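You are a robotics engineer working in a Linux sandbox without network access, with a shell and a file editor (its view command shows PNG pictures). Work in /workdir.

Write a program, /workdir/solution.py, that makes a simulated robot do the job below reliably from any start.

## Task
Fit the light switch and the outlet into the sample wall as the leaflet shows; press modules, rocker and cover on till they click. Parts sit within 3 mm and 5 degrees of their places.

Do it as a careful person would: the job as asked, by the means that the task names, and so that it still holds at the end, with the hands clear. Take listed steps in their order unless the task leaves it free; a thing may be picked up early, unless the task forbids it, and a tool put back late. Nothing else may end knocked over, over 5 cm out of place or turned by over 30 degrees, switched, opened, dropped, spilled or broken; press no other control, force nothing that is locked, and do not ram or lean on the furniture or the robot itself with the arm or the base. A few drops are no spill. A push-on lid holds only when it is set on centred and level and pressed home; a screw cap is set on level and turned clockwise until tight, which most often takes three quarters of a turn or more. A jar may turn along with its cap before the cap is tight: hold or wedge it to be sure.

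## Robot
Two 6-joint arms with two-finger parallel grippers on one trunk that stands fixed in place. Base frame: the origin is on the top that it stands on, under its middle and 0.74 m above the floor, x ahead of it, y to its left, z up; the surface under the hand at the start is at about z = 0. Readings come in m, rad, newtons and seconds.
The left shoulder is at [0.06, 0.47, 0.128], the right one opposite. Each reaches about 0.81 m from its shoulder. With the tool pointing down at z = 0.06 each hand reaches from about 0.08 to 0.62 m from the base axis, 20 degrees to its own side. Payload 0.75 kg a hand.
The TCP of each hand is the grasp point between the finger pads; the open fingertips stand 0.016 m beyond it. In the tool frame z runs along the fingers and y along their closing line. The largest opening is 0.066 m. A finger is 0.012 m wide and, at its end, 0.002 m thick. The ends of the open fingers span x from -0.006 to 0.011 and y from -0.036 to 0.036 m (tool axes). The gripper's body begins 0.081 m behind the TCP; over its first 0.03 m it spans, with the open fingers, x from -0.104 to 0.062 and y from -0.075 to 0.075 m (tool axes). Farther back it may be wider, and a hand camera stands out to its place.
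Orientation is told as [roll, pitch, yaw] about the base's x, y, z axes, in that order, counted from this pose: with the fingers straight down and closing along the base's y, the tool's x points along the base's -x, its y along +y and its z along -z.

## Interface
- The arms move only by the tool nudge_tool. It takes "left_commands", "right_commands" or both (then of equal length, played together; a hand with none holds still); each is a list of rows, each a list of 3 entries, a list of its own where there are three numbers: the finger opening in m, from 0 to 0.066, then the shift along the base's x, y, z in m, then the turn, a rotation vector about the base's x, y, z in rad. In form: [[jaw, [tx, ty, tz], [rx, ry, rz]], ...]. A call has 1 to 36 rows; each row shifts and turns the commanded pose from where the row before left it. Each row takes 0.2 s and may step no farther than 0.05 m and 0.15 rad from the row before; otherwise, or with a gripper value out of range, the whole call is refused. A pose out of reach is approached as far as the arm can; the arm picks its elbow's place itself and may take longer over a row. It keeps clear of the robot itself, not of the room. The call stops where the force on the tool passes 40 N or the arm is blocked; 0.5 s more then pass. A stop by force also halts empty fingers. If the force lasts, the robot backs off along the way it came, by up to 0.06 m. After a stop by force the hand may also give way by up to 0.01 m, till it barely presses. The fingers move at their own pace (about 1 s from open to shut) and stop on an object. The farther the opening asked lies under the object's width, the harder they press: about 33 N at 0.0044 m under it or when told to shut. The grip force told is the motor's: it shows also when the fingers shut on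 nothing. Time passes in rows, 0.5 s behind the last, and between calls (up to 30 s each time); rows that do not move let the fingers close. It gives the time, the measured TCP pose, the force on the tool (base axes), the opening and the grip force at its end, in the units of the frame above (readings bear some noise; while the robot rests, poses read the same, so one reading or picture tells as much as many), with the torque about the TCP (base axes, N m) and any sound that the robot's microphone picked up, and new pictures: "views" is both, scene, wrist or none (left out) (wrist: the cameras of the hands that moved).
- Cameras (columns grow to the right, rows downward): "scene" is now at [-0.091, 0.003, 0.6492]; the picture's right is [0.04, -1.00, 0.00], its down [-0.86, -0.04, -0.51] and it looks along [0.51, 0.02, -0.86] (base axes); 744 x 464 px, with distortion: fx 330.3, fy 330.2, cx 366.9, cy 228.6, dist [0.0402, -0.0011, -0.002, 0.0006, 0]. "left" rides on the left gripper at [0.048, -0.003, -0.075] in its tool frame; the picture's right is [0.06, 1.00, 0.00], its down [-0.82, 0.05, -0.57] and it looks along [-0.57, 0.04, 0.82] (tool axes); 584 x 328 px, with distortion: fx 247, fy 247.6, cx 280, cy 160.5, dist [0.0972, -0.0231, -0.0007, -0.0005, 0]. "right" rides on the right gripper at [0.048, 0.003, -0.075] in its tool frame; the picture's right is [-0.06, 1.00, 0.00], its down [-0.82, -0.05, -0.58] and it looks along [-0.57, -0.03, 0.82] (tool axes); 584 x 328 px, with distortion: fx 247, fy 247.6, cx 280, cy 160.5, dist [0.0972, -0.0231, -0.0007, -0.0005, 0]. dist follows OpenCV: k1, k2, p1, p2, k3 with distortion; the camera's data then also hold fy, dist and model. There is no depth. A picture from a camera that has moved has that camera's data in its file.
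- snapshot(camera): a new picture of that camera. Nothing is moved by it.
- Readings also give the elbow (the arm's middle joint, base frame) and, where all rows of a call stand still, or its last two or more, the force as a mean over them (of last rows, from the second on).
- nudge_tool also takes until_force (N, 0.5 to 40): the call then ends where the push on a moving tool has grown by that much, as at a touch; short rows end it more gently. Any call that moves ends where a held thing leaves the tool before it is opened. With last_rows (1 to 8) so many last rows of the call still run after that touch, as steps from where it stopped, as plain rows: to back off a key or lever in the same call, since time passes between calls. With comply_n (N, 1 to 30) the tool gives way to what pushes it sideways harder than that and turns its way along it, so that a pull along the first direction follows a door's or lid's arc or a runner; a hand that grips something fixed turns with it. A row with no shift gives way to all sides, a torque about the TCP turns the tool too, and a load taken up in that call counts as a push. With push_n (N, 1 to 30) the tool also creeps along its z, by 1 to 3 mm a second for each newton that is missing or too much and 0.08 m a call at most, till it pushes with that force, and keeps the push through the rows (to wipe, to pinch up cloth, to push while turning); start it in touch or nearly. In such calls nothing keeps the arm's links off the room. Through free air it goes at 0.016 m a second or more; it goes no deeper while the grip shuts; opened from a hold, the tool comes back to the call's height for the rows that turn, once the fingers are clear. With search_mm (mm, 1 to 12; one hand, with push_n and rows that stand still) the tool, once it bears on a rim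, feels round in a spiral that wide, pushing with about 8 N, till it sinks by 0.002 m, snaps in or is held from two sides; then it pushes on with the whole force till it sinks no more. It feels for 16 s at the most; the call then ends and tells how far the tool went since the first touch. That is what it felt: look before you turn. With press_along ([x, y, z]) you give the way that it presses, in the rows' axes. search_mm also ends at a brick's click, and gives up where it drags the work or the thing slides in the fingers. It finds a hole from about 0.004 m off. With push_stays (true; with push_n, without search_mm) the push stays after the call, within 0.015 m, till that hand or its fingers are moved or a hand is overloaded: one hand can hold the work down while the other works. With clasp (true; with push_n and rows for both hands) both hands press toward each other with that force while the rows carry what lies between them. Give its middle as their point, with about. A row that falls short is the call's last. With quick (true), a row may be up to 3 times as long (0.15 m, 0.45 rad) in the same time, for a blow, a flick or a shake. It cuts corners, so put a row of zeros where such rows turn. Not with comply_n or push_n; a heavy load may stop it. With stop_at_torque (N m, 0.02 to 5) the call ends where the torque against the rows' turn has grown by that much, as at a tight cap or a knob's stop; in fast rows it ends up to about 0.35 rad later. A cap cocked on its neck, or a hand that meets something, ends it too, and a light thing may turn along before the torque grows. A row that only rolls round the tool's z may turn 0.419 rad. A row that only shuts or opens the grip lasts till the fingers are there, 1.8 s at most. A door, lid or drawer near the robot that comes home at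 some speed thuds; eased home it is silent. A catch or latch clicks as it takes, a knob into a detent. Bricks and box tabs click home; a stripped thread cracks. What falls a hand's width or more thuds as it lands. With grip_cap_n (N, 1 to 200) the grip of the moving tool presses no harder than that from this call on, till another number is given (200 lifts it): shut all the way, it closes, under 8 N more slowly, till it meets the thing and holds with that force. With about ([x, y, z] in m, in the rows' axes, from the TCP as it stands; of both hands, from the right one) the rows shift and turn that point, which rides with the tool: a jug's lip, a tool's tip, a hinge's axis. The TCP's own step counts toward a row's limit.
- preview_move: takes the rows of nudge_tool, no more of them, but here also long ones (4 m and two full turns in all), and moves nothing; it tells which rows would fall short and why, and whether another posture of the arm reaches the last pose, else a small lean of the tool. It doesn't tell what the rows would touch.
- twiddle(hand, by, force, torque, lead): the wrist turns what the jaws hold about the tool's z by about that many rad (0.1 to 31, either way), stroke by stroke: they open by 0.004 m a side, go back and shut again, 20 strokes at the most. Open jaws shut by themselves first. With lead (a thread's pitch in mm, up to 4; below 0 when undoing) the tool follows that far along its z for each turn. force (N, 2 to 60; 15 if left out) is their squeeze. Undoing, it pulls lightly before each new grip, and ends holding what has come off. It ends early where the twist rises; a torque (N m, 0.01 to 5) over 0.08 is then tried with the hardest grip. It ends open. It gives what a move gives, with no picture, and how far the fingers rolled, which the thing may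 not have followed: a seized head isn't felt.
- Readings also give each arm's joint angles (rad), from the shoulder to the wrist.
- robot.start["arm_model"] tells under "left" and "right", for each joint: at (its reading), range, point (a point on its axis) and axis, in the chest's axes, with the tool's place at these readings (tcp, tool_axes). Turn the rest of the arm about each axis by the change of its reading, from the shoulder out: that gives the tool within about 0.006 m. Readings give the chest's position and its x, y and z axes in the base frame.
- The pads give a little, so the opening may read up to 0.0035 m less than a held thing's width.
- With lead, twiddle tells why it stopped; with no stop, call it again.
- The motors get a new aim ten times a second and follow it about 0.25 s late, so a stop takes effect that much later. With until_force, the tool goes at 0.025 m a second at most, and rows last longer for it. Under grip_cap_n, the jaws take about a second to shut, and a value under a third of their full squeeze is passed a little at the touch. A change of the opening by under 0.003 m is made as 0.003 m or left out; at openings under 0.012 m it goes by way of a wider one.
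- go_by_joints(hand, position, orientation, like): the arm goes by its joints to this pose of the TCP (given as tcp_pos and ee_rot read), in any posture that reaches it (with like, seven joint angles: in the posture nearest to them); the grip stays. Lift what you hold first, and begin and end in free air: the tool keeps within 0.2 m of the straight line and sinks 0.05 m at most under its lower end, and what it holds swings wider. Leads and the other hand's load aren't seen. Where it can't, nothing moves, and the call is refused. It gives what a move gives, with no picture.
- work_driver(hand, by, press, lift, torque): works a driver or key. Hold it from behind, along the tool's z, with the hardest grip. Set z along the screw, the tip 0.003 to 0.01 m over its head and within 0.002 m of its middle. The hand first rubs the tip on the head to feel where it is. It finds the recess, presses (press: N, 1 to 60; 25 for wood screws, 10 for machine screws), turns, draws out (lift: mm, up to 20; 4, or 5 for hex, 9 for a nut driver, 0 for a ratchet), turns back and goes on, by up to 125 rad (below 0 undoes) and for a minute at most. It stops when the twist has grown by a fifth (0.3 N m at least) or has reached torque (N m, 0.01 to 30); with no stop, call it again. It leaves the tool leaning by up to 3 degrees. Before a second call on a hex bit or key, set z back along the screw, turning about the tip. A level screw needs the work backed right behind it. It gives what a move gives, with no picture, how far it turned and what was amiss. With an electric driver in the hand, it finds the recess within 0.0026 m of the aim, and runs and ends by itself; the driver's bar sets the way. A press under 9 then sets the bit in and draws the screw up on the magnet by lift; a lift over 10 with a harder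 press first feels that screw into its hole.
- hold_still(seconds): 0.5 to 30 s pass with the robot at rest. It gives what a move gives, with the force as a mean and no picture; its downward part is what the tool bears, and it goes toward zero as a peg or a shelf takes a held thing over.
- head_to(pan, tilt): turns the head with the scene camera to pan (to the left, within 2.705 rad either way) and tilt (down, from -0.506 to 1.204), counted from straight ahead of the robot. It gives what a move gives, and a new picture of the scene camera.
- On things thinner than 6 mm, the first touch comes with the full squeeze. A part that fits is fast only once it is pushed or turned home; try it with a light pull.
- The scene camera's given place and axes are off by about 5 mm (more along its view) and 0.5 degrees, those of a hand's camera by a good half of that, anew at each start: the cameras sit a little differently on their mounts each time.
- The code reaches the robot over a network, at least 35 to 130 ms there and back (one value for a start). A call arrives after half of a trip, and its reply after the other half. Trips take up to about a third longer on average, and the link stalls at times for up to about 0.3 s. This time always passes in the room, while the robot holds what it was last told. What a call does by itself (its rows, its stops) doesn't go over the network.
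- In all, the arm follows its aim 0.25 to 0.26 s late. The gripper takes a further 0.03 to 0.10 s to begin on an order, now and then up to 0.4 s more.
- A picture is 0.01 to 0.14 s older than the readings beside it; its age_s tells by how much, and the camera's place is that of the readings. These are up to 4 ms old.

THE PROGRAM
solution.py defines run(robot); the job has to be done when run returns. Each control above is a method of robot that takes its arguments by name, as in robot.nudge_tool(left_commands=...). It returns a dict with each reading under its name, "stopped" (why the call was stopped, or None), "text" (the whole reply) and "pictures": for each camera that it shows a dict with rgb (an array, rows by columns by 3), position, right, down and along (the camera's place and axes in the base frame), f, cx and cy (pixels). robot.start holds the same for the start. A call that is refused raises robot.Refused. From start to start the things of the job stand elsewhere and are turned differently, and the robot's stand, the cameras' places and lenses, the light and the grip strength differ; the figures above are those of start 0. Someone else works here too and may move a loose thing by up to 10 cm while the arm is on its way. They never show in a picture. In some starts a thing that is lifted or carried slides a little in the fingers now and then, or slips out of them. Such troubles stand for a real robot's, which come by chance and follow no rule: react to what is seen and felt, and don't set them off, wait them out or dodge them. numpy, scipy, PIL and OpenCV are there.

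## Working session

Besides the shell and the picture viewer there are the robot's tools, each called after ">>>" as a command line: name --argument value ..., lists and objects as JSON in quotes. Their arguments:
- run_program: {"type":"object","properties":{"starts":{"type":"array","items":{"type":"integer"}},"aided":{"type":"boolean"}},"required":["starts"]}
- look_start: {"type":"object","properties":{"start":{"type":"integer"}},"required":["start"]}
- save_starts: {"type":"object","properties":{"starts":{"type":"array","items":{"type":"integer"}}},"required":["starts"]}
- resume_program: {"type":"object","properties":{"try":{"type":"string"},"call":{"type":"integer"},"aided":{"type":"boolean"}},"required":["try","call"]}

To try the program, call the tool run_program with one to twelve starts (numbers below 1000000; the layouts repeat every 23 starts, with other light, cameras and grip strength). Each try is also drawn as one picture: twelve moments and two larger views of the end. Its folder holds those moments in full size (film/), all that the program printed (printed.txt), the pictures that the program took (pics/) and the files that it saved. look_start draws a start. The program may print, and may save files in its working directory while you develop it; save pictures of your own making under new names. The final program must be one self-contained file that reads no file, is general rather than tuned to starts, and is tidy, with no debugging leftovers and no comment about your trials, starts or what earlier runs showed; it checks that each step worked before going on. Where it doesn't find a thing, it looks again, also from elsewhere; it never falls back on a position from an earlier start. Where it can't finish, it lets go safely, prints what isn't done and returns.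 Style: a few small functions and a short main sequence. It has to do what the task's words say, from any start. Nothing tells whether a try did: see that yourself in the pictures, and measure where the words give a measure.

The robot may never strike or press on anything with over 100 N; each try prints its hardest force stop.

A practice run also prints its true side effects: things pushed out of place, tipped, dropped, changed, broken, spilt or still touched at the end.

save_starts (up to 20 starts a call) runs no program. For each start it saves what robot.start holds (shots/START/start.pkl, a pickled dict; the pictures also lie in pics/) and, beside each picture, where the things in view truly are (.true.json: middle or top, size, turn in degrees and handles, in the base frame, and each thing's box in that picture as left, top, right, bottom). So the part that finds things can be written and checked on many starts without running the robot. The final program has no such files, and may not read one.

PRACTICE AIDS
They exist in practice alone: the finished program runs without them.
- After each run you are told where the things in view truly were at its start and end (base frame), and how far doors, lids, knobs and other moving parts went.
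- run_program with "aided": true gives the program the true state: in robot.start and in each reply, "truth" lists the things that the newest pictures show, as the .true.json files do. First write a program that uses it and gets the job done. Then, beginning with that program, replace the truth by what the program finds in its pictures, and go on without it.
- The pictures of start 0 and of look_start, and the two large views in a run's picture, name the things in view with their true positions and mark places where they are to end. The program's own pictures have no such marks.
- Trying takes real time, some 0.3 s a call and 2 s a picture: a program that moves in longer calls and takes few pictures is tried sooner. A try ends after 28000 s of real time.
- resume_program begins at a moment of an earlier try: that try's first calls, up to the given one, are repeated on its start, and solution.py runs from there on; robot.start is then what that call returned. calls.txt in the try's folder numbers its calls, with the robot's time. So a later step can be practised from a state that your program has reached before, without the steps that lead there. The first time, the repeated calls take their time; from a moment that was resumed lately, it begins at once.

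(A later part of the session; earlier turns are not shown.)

View /workdir/dev/m0.png

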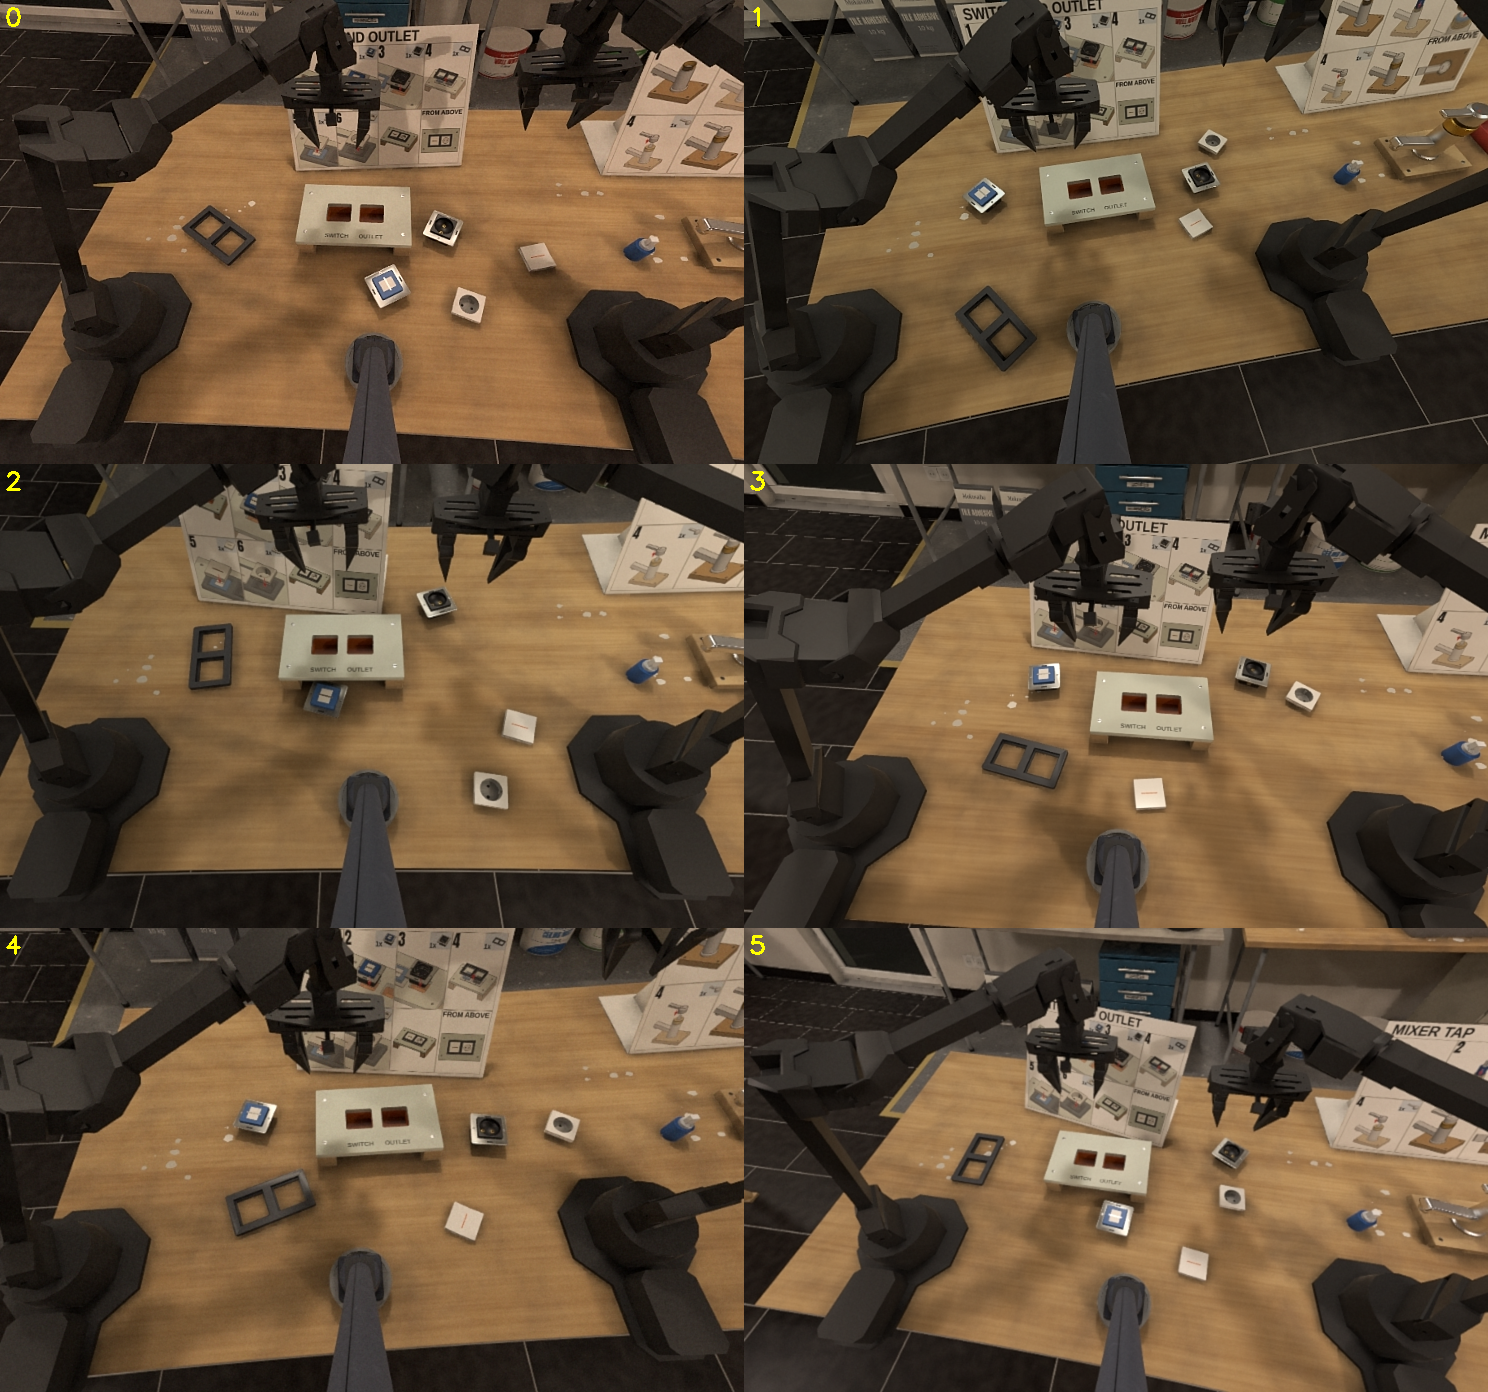

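View /workdir/dev/m1.png

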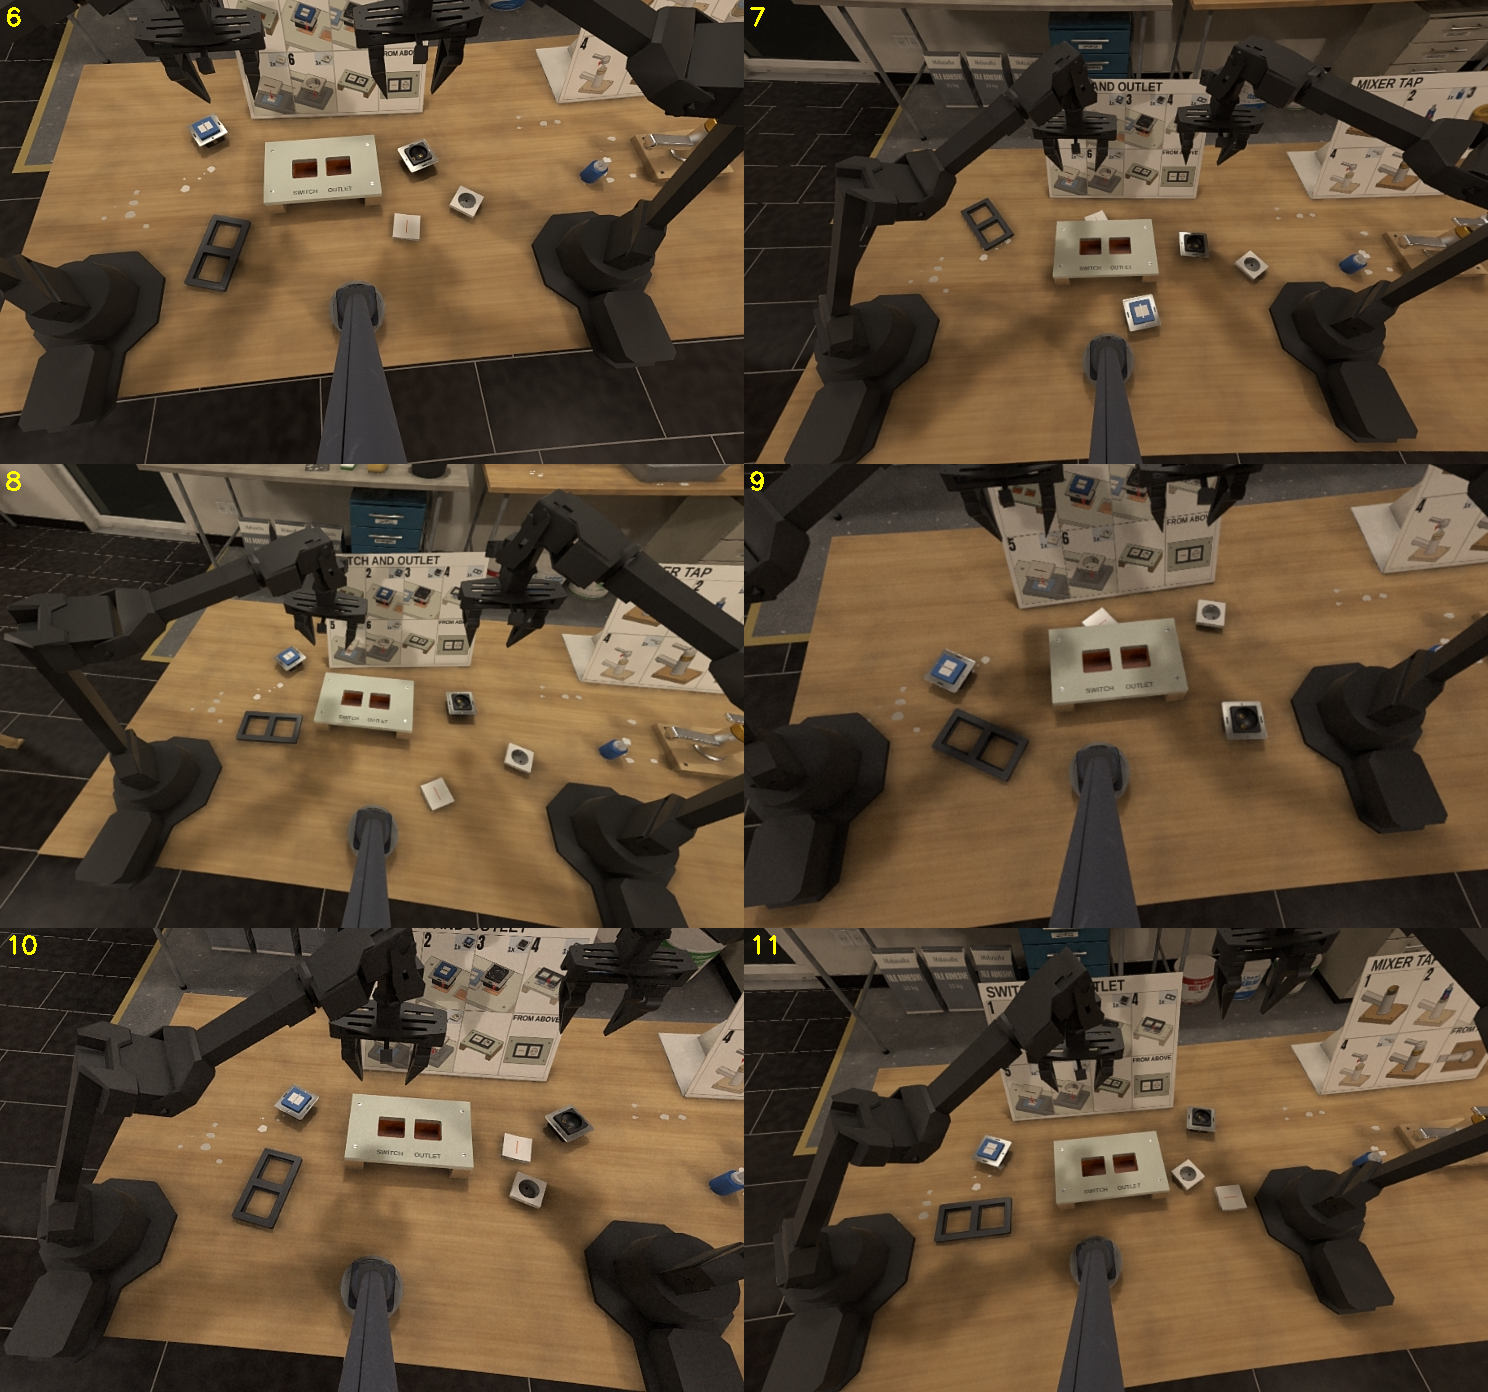

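View /workdir/dev/m2.png

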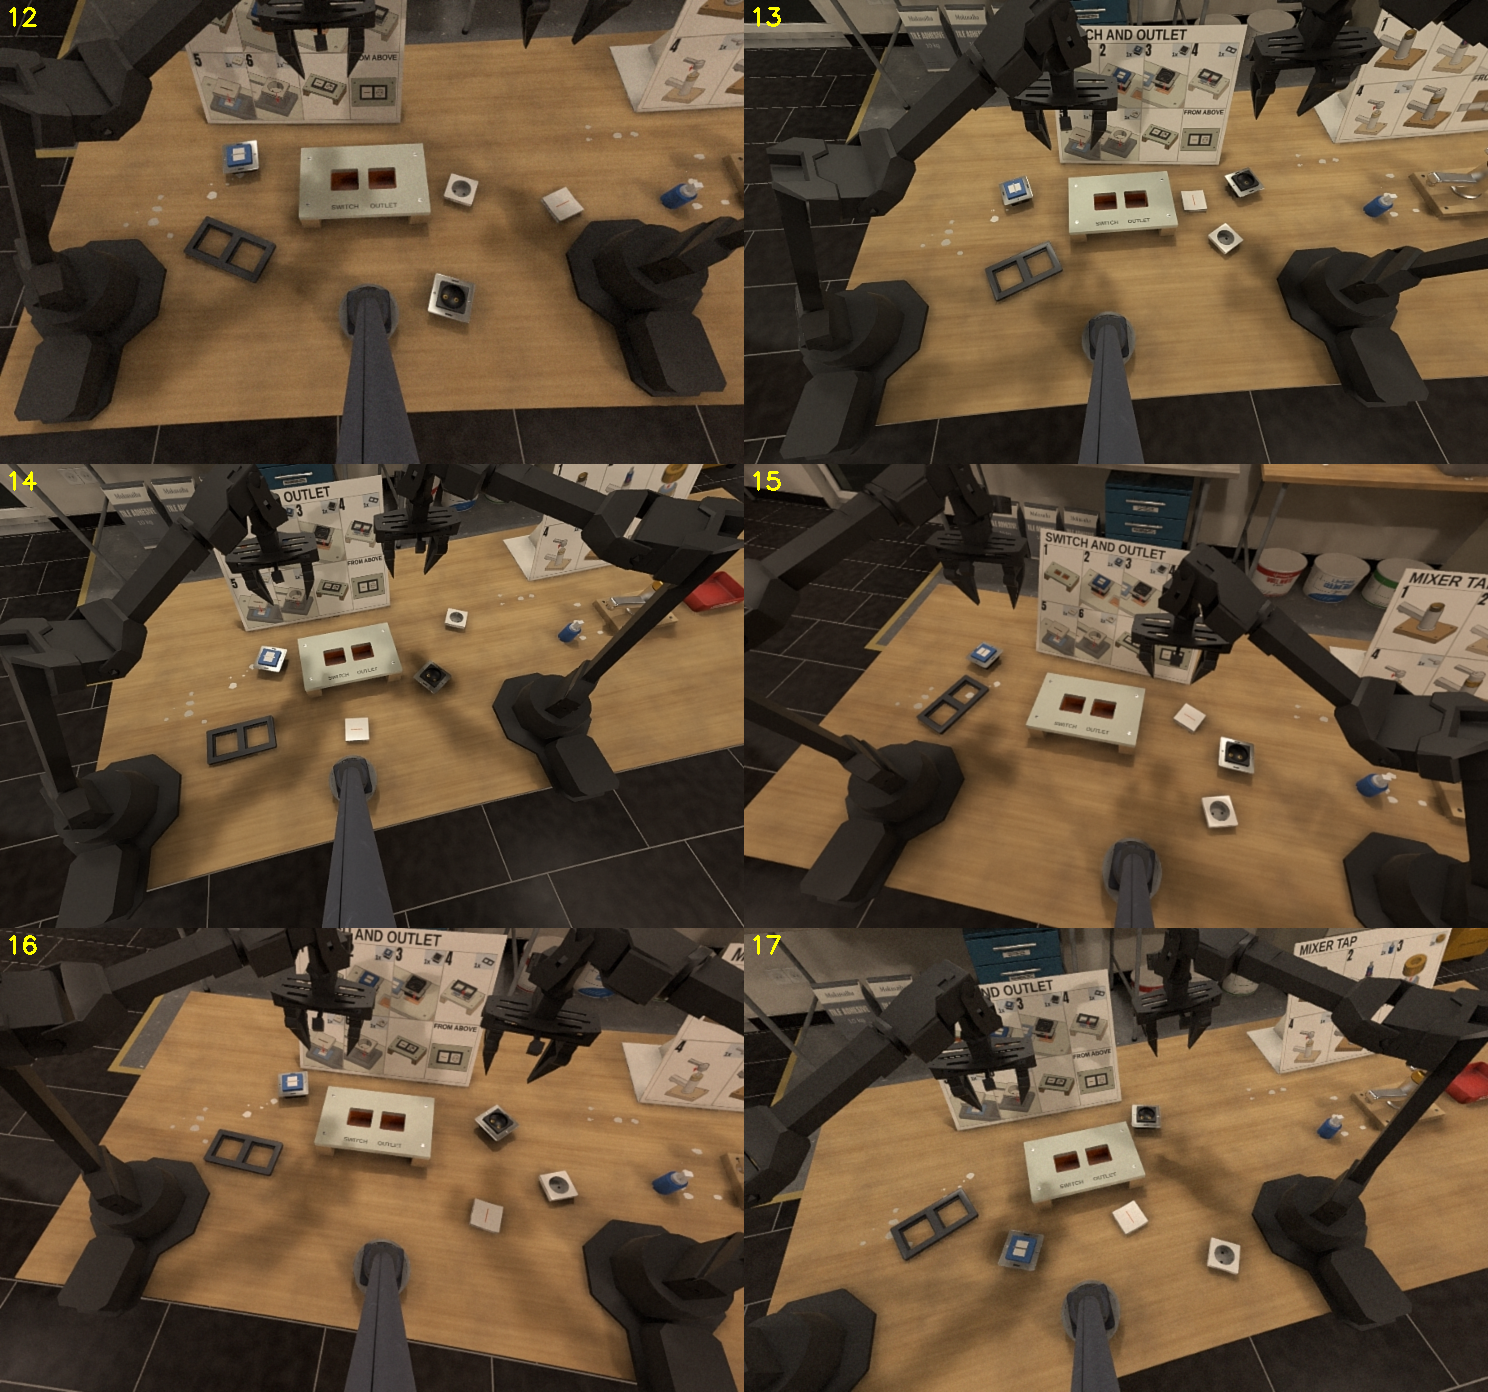

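View /workdir/dev/m3.png

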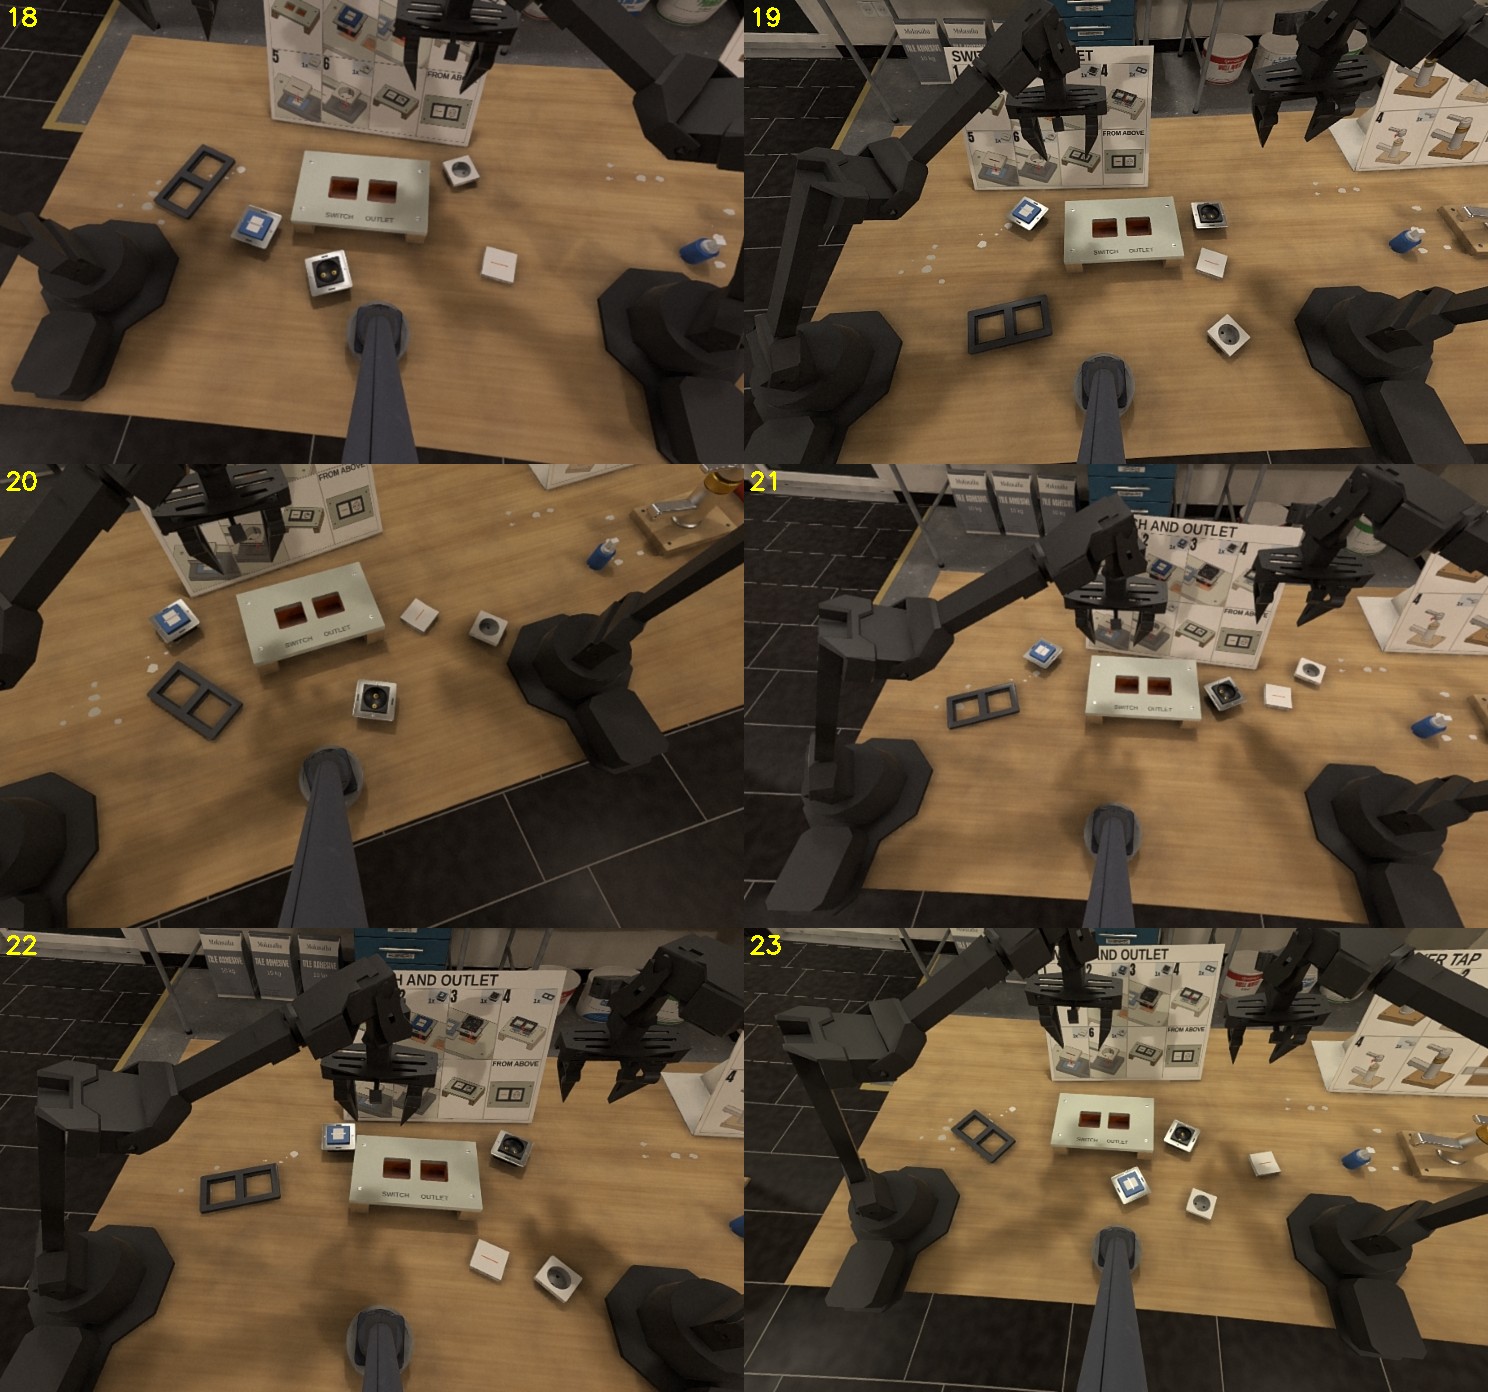

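```bash
cd /workdir; cat > solution.py <<'E'
import numpy as np, pickle, os
from scipy.spatial.transform import Rotation as Rot
R0=np.diag([-1.,1,-1])
class Arm:
    def __init__(s,robot,h):
        s.r=robot; s.h=h; s.last=robot.start; s.jaw=0.066
    def pos(s): return np.array(s.last[s.h+'_tcp_pos'])
    def rot(s): return Rot.from_euler('xyz',s.last[s.h+'_ee_rot'])
    def go(s,p,e,views='none',**k):
        d=np.array(p)-s.pos(); w=(Rot.from_euler('xyz',e)*s.rot().inv()).as_rotvec()
        n=int(max(np.linalg.norm(d)/0.04,np.linalg.norm(w)/0.13))+1
        rows=[[s.jaw,list(d/n),list(w/n)]]*n
        s.last=s.r.nudge_tool(**{s.h+'_commands':rows},views=views,**k)
        print(s.h,np.round(p,4),e,'->',s.last[s.h+'_tcp_pos'],s.last[s.h+'_ee_rot'],s.last['stopped'],s.last['clock'])
        return s.last
def run(robot):
    print(os.getcwd(), os.listdir('.'))
    print([a for a in dir(robot) if not a.startswith('_')])
    L=Arm(robot,'left'); R=Arm(robot,'right')
    r=R.go([0.3,-0.4,0.25],[0,0,0]); print(r['text']); print(r.keys())
    L.go([0.3,0.35,0.25],[0,0,0])
    r=robot.head_to(pan=0,tilt=0.7); print(r['text'])
    for y in (0.12,-0.06):
        for z in (0.26,0.16):
            L.go([0.40,y,z],[0,-0.6,0],views='wrist')
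    L.go([0.3,0.05,0.2],[0,0,0],views='wrist')
    L.go([0.26,0.05,0.12],[0,0,0],views='wrist')
    L.go([0.15,-0.02,0.12],[0,0,0],views='wrist')
    L.go([0.15,-0.02,0.07],[0,0,0.5],views='wrist')
    L.go([0.15,-0.02,0.15],[0,0,0.])
    L.go([0.26,0.357,0.15],[0,0,0.])
    L.go([0.26,0.357,0.07],[0,0,0.],views='wrist')
    L.go([0.26,0.357,0.2],[0,0,0.])
    R.go([0.285,-0.143,0.15],[0,0,0])
    R.go([0.285,-0.143,0.08],[0,0,-0.42],views='wrist')
    R.go([0.232,-0.34,0.1],[0,0,0])
    R.go([0.232,-0.34,0.045],[0,0,0.24],views='wrist')
    R.go([0.117,-0.182,0.1],[0,0,0])
    R.go([0.117,-0.182,0.055],[0,0,-0.33],views='wrist')
    r=R.go([0.117,-0.182,0.15],[0,0,-0.33],views='wrist')
    print(r['truth'])
    print(robot.snapshot(camera='scene').keys())
    print(robot.preview_move(left_commands=[[0.066,[0,0,0.1],[0,0,3.0]],[0.066,[0,0,0.0],[0,0,1.0]]]))
E
```

```text
(no output)
```

>>> run_program --starts '[0]' --aided true

```text
start 0: the program ran to its end; ended at 35 s after 24 calls; force stops 0; side effects: none; picture: runs/004_start0/film.png
truly, at the start (base frame, m): double frame middle [0.261, 0.357, 0.005], turned 56.0 degrees; switch module middle [0.146, -0.022, 0.018], turned 29.0 degrees; outlet module middle [0.285, -0.143, 0.018], turned -24.0 degrees; switch rocker middle [0.232, -0.34, 0.005], turned 104.0 degrees; outlet cover middle [0.117, -0.182, 0.01], turned 71.0 degrees; switch and outlet leaflet middle [0.566, 0.011, 0.133], turned -86.0 degrees; new cartridge middle [0.25, -0.54, 0.032], turned -90.0 degrees
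truly, at the end (base frame, m): double frame middle [0.261, 0.357, 0.005], turned 56.0 degrees; switch module middle [0.145, 0.05, 0.018], turned 30.0 degrees; outlet module middle [0.285, -0.143, 0.018], turned -24.0 degrees; switch rocker middle [0.232, -0.34, 0.005], turned 104.0 degrees; outlet cover middle [0.117, -0.182, 0.01], turned 71.0 degrees; new cartridge middle [0.25, -0.54, 0.032], turned -90.0 degrees
.002, 0.234] None 30.2
right [ 0.117 -0.182  0.1  ] [0, 0, 0] -> [0.1139, -0.1902, 0.0894] [-0.011, -0.002, 0.01] None 32.0
right [ 0.117 -0.182  0.055] [0, 0, -0.33] -> [0.1181, -0.1756, 0.0614] [0.009, -0.003, -0.314] None 33.2
right [ 0.117 -0.182  0.15 ] [0, 0, -0.33] -> [0.1173, -0.1877, 0.1395] [-0.026, -0.006, -0.335] None 34.5
[{'name': 'double frame', 'centre': [0.261, 0.357, 0.005], 'size': [0.152, 0.081, 0.01], 'yaw': 56.0, 'tilt': 0, 'foot_top_z': [0.0, 0.011]}, {'name': 'switch module', 'centre': [0.145, 0.05, 0.018], 'size': [0.07, 0.07, 0.036], 'yaw': 30.0, 'tilt': 0, 'foot_top_z': [0.0, 0.036]}, {'name': 'outlet module', 'centre': [0.285, -0.143, 0.018], 'size': [0.07, 0.07, 0.036], 'yaw': -24.0, 'tilt': 0, 'foot_top_z': [0.0, 0.036]}, {'name': 'switch rocker', 'centre': [0.232, -0.34, 0.005], 'size': [0.055, 0.055, 0.01], 'yaw': 104.0, 'tilt': 0, 'foot_top_z': [0.0, 0.011]}, {'name': 'outlet cover', 'centre': [0.117, -0.182, 0.01], 'size': [0.055, 0.055, 0.02], 'yaw': 71.0, 'tilt': 0, 'foot_top_z': [0.0, 0.02]}, {'name': 'new cartridge', 'centre': [0.25, -0.54, 0.032], 'size': [0.035, 0.035, 0.064], 'yaw': -90.0, 'tilt': 0, 'foot_top_z': [0.0, 0.064]}]
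dict_keys(['stopped', 'text', 'taken', 'truth', 'pictures'])
{'stopped': None, 'text': 'left hand would fall short: row 1, 2 (row 1: joint 6 at its end (1 is at the shoulder); short by 0.015 m and 0.436 rad; another posture of the arm reaches the last pose)', 'left hand would fall short': 'row 1, 2 (row 1: joint 6 at its end (1 is at the shoulder); short by 0.015 m and 0.436 rad; another posture of the arm reaches the last pose)', 'truth': [{'name': 'double frame', 'centre': [0.261, 0.357, 0.005], 'size': [0.152, 0.081, 0.01], 'yaw': 56.0, 'tilt': 0, 'foot_top_z': [0.0, 0.011]}, {'name': 'switch module', 'centre': [0.145, 0.05, 0.018], 'size': [0.07, 0.07, 0.036], 'yaw': 30.0, 'tilt': 0, 'foot_top_z': [0.0, 0.036]}, {'name': 'outlet module', 'centre': [0.285, -0.143, 0.018], 'size': [0.07, 0.07, 0.036], 'yaw': -24.0, 'tilt': 0, 'foot_top_z': [0.0, 0.036]}, {'name': 'switch rocker', 'centre': [0.232, -0.34, 0.005], 'size': [0.055, 0.055, 0.01], 'yaw': 104.0, 'tilt': 0, 'foot_top_z': [0.0, 0.011]}, {'name': 'outlet cover', 'centre': [0.117, -0.182, 0.01], 'size': [0.055, 0.055, 0.02], 'yaw': 71.0, 'tilt': 0, 'foot_top_z': [0.0, 0.02]}, {'name': 'new cartridge', 'centre': [0.25, -0.54, 0.032], 'size': [0.035, 0.035, 0.064], 'yaw': -90.0, 'tilt': 0, 'foot_top_z': [0.0, 0.064]}], 'pictures': {}}
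```

```bash
cd /workdir; ls runs/004_start0 runs/004_start0/*/; cat runs/004_start0/printed.txt | cut -c1-400; cat runs/004_start0/calls.txt | cut -c1-200
```

```text
runs/004_start0:
calls.txt
film
film.png
pics
printed.txt
solution.py

runs/004_start0/film/:
00_0s.png
01_5s.png
02_5s.png
03_10s.png
04_16s.png
05_21s.png
06_21s.png
07_27s.png
08_33s.png
09_35s.png
10_35s.png
11_35s.png

runs/004_start0/pics/:
000_left.json
000_left.png
000_right.json
000_right.png
000_scene.json
000_scene.png
003_scene.json
003_scene.png
004_left.json
004_left.png
005_left.json
005_left.png
006_left.json
006_left.png
008_left.json
008_left.png
009_left.json
009_left.png
010_left.json
010_left.png
011_left.json
011_left.png
013_left.json
013_left.png
017_left.json
017_left.png
020_right.json
020_right.png
023_right.json
023_right.png
025_right.json
025_right.png
027_right.json
027_right.png
028_scene.json
028_scene.png
/workdir/runs/004_start0 ['.link', 'solution.py', 'printed.txt', 'pics']
['Refused', 'start']
right [ 0.3  -0.4   0.25] [0, 0, 0] -> [0.3002, -0.3972, 0.2523] [0.004, 0.0, -0.004] None 1.4
clock: 1.4
left_tcp_pos: [0.3442, 0.0793, 0.2274]
left_ee_rot: [0.023, 0.012, -0.004]
left_force: [-3.0, 4.4, -2.5]
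left_moment: [-0.13, -0.02, -0.1]
left_grip_width: 0.066
left_grasp_force: 0.0
left_joint angles: [0.942, 0.494, 0.0, 0.864, -0.002, 1.81, 0.937]
left_elbow: [0.1739, 0.3121, 0.3639]
right_tcp_pos: [0.3002, -0.3972, 0.2523]
right_ee_rot: [0.004, 0.0, -0.004]
right_force: [5.5, 2.5, 4.2]
right_moment: [-0.02, 0.02, -0.1]
right_grip_width: 0.066
right_grasp_force: 0.0
right_joint angles: [0.291, -0.354, 0.0, 1.852, 0.003, 1.644, 0.295]
right_elbow: [0.0141, -0.484, 0.4298]
right joints allow a turn about the tool's z of: [2.618, -3.316]
chest position: [-0.0, 0.0002, 0.1278]
chest axes: [[1.0, 0.0, 0.0], [0.0, 1.0, 0.0], [0.0, 0.0, 1.0]]
head pan, tilt: [0.044, 1.037]
dict_keys(['stopped', 'text', 'clock', 'left_tcp_pos', 'left_ee_rot', 'left_force', 'left_moment', 'left_grip_width', 'left_grasp_force', 'left_joint angles', 'left_elbow', 'right_tcp_pos', 'right_ee_rot', 'right_force', 'right_moment', 'right_grip_width', 'right_grasp_force', 'right_joint angles', 'right_elbow', "right joints allow a turn about the tool's z of", 'chest position', 'chest axes', 'h
left [0.3  0.35 0.25] [0, 0, 0] -> [0.3018, 0.348, 0.2542] [-0.01, 0.0, 0.003] None 3.4
clock: 4.8
left_tcp_pos: [0.3006, 0.3483, 0.2537]
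left_ee_rot: [-0.01, 0.002, 0.002]
left_force: [4.9, -3.4, 2.1]
left_moment: [-0.01, -0.08, 0.1]
left_grip_width: 0.066
left_grasp_force: 0.1
left_joint angles: [0.461, -0.295, 0.0, 1.794, 0.01, 1.639, 0.461]
left_elbow: [0.033, 0.4832, 0.4321]
right_tcp_pos: [0.2989, -0.3979, 0.2511]
right_ee_rot: [0.006, 0.0, -0.004]
right_force: [5.3, 2.2, 3.7]
right_moment: [-0.06, 0.06, -0.11]
right_grip_width: 0.066
right_grasp_force: 0.1
right_joint angles: [0.288, -0.361, 0.0, 1.861, 0.005, 1.641, 0.291]
right_elbow: [0.012, -0.4841, 0.4299]
chest position: [-0.0, 0.0002, 0.1278]
chest axes: [[1.0, 0.0, 0.0], [0.0, 1.0, 0.0], [0.0, 0.0, 1.0]]
head pan, tilt: [0.002, 0.702]
left [0.4  0.12 0.26] [0, -0.6, 0] -> [0.3945, 0.1248, 0.2568] [0.015, -0.59, -0.018] None 6.8
left [0.4  0.12 0.16] [0, -0.6, 0] -> [0.4, 0.1169, 0.1665] [-0.014, -0.611, 0.005] None 8.1
left [ 0.4  -0.06  0.26] [0, -0.6, 0] -> [0.4047, -0.018, 0.2319] [0.007, -0.602, 0.007] None 9.9
left [ 0.4  -0.06  0.16] [0, -0.6, 0] -> [0.3976, -0.0573, 0.1548] [0.014, -0.599, -0.016] None 11.3
left [0.3  0.05 0.2 ] [0, 0, 0] -> [0.3029, 0.044, 0.1973] [0.007, -0.01, 0.019] None 12.9
left [0.26 0.05 0.12] [0, 0, 0] -> [0.2614, 0.0574, 0.1205] [0.005, 0.007, -0.002] None 14.2
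left [ 0.15 -0.02  0.12] [0, 0, 0] -> [0.1433, -0.0167, 0.1254] [-0.01, 0.0, -0.007] None 15.6
left [ 0.15 -0.02  0.07] [0, 0, 0.5] -> [0.1479, -0.0239, 0.0759] [-0.014, -0.011, 0.491] None 17.1
left [ 0.15 -0.02  0.15] [0, 0, 0.0] -> [0.1508, -0.0189, 0.1325] [0.037, 0.005, 0.021] None 18.5
left [0.26  0.357 0.15 ] [0, 0, 0.0] -> [0.2644, 0.3546, 0.1667] [-0.035, 0.004, -0.007] None 21.2
left [0.26  0.357 0.07 ] [0, 0, 0.0] -> [0.2567, 0.3582, 0.0733] [-0.012, -0.002, 0.003] None 22.4
left [0.26  0.357 0.2  ] [0, 0, 0.0] -> [0.2595, 0.3594, 0.193] [0.014, 0.014, -0.002] None 23.8
right [ 0.285 -0.143  0.15 ] [0, 0, 0] -> [0.2808, -0.148, 0.1457] [-0.009, 0.002, 0.005] None 25.9
right [ 0.285 -0.143  0.08 ] [0, 0, -0.42] -> [0.2876, -0.1409, 0.085] [0.01, -0.018, -0.419] None 27.3
right [ 0.232 -0.34   0.1  ] [0, 0, 0] -> [0.2332, -0.3366, 0.1019] [0.0, 0.007, -0.007] None 29.1
right [ 0.232 -0.34   0.045] [0, 0, 0.24] -> [0.2309, -0.3417, 0.0494] [0.003, -0.002, 0.234] None 30.2
right [ 0.117 -0.182  0.1  ] [0, 0, 0] -> [0.1139, -0.1902, 0.0894] [-0.011, -0.002, 0.01] None 32.0
right [ 0.117 -0.182  0.055] [0, 0, -0.33] -> [0.1181, -0.1756, 0.0614] [0.009, -0.003, -0.314] None 33.2
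right [ 0.117 -0.182  0.15 ] [0, 0, -0.33] -> [0.1173, -0.1877, 0.1395] [-0.026, -0.006, -0.335] None 34.5
[{'name': 'double frame', 'centre': [0.261, 0.357, 0.005], 'size': [0.152, 0.081, 0.01], 'yaw': 56.0, 'tilt': 0, 'foot_top_z': [0.0, 0.011]}, {'name': 'switch module', 'centre': [0.145, 0.05, 0.018], 'size': [0.07, 0.07, 0.036], 'yaw': 30.0, 'tilt': 0, 'foot_top_z': [0.0, 0.036]}, {'name': 'outlet module', 'centre': [0.285, -0.143, 0.018], 'size': [0.07, 0.07, 0.036], 'yaw': -24.0, 'tilt': 0, 'foo
dict_keys(['stopped', 'text', 'taken', 'truth', 'pictures'])
{'stopped': None, 'text': 'left hand would fall short: row 1, 2 (row 1: joint 6 at its end (1 is at the shoulder); short by 0.015 m and 0.436 rad; another posture of the arm reaches the last pose)', 'left hand would fall short': 'row 1, 2 (row 1: joint 6 at its end (1 is at the shoulder); short by 0.015 m and 0.436 rad; another posture of the arm reaches the last pose)', 'truth': [{'name': 'double
1 1.4 s nudge_tool
2 3.4 s nudge_tool
3 4.8 s head_to
4 6.8 s nudge_tool
5 8.1 s nudge_tool
6 9.9 s nudge_tool
7 11.3 s nudge_tool
8 12.9 s nudge_tool
9 14.2 s nudge_tool
10 15.6 s nudge_tool
11 17.1 s nudge_tool
12 18.5 s nudge_tool
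13 21.2 s nudge_tool
14 22.4 s nudge_tool
15 23.8 s nudge_tool
16 25.9 s nudge_tool
17 27.3 s nudge_tool
18 29.1 s nudge_tool
19 30.2 s nudge_tool
20 32.0 s nudge_tool
21 33.2 s nudge_tool
22 34.5 s nudge_tool
23 34.6 s snapshot
24 34.8 s preview_move
```

View /workdir/runs/004_start0/film.png

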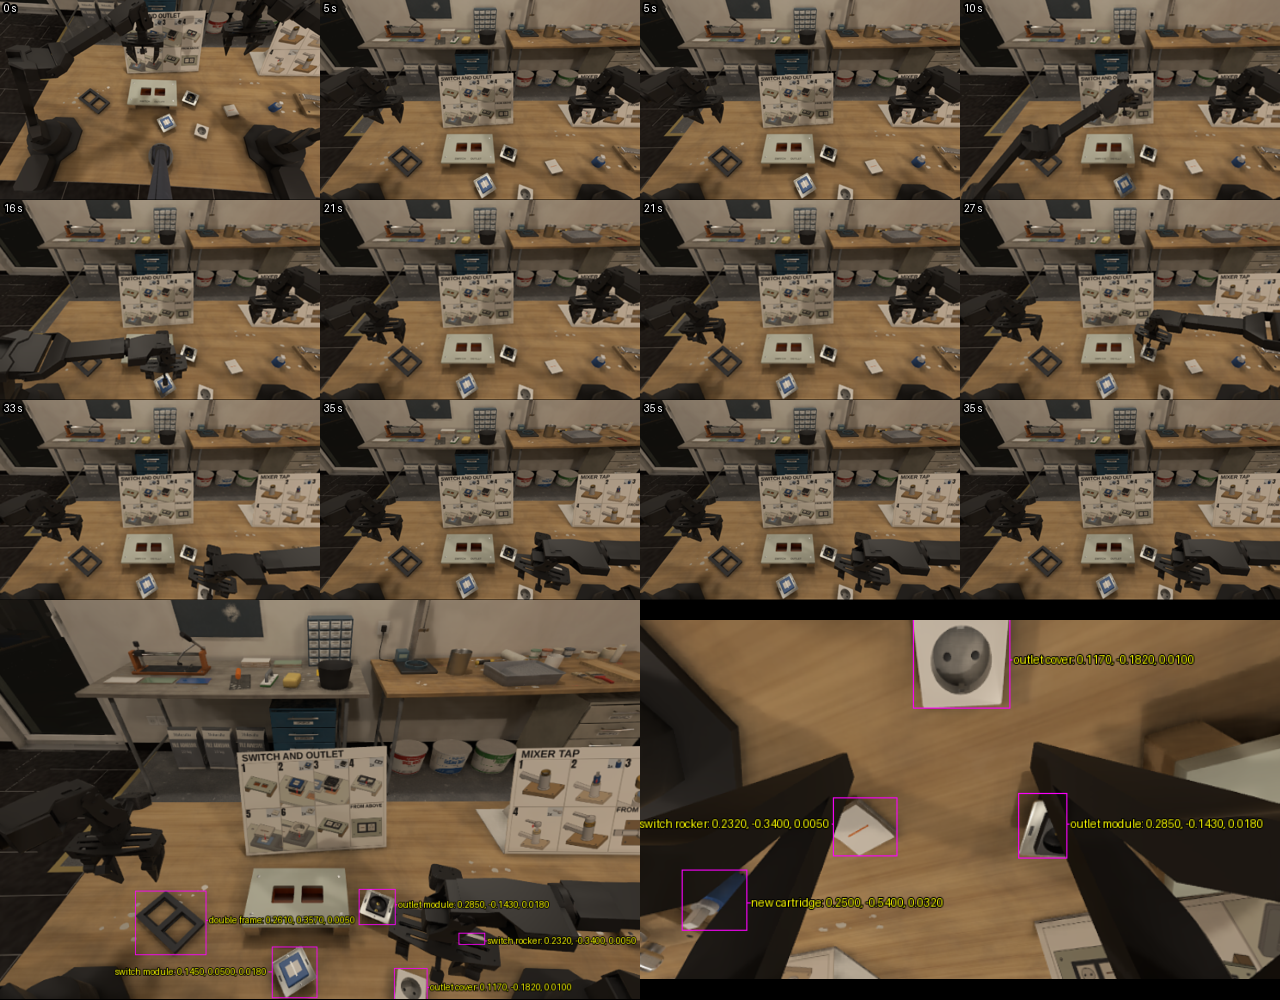

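```bash
cd /workdir; cat > dev/mt.py <<'E'
import sys,cv2,numpy as np
# mt.py out cols scale rot files...
out,cols,sc,rot=sys.argv[1],int(sys.argv[2]),float(sys.argv[3]),int(sys.argv[4])
ims=[]
for f in sys.argv[5:]:
    im=cv2.imread(f)
    if rot: im=im[::-1,::-1].copy()
    im=cv2.resize(im,None,fx=sc,fy=sc,interpolation=cv2.INTER_CUBIC if sc>1 else cv2.INTER_AREA)
    cv2.putText(im,f.split('/')[-1][:-4],(4,14),0,0.5,(0,255,255),1)
    ims.append(im)
H=max(i.shape[0] for i in ims);W=max(i.shape[1] for i in ims)
ims=[np.pad(i,((0,H-i.shape[0]),(0,W-i.shape[1]),(0,0))) for i in ims]
while len(ims)%cols: ims.append(ims[0]*0)
cv2.imwrite(out,np.vstack([np.hstack(ims[j:j+cols]) for j in range(0,len(ims),cols)]))
E
P=runs/004_start0/pics; python3 dev/mt.py dev/a.png 2 1.5 1 $P/004_left.png $P/005_left.png $P/006_left.png $P/008_left.png;  python3 dev/mt.py dev/b.png 2 1.5 0 $P/010_left.png $P/013_left.png $P/017_left.png $P/020_right.png $P/023_right.png $P/025_right.png
```

```text
(no output)
```

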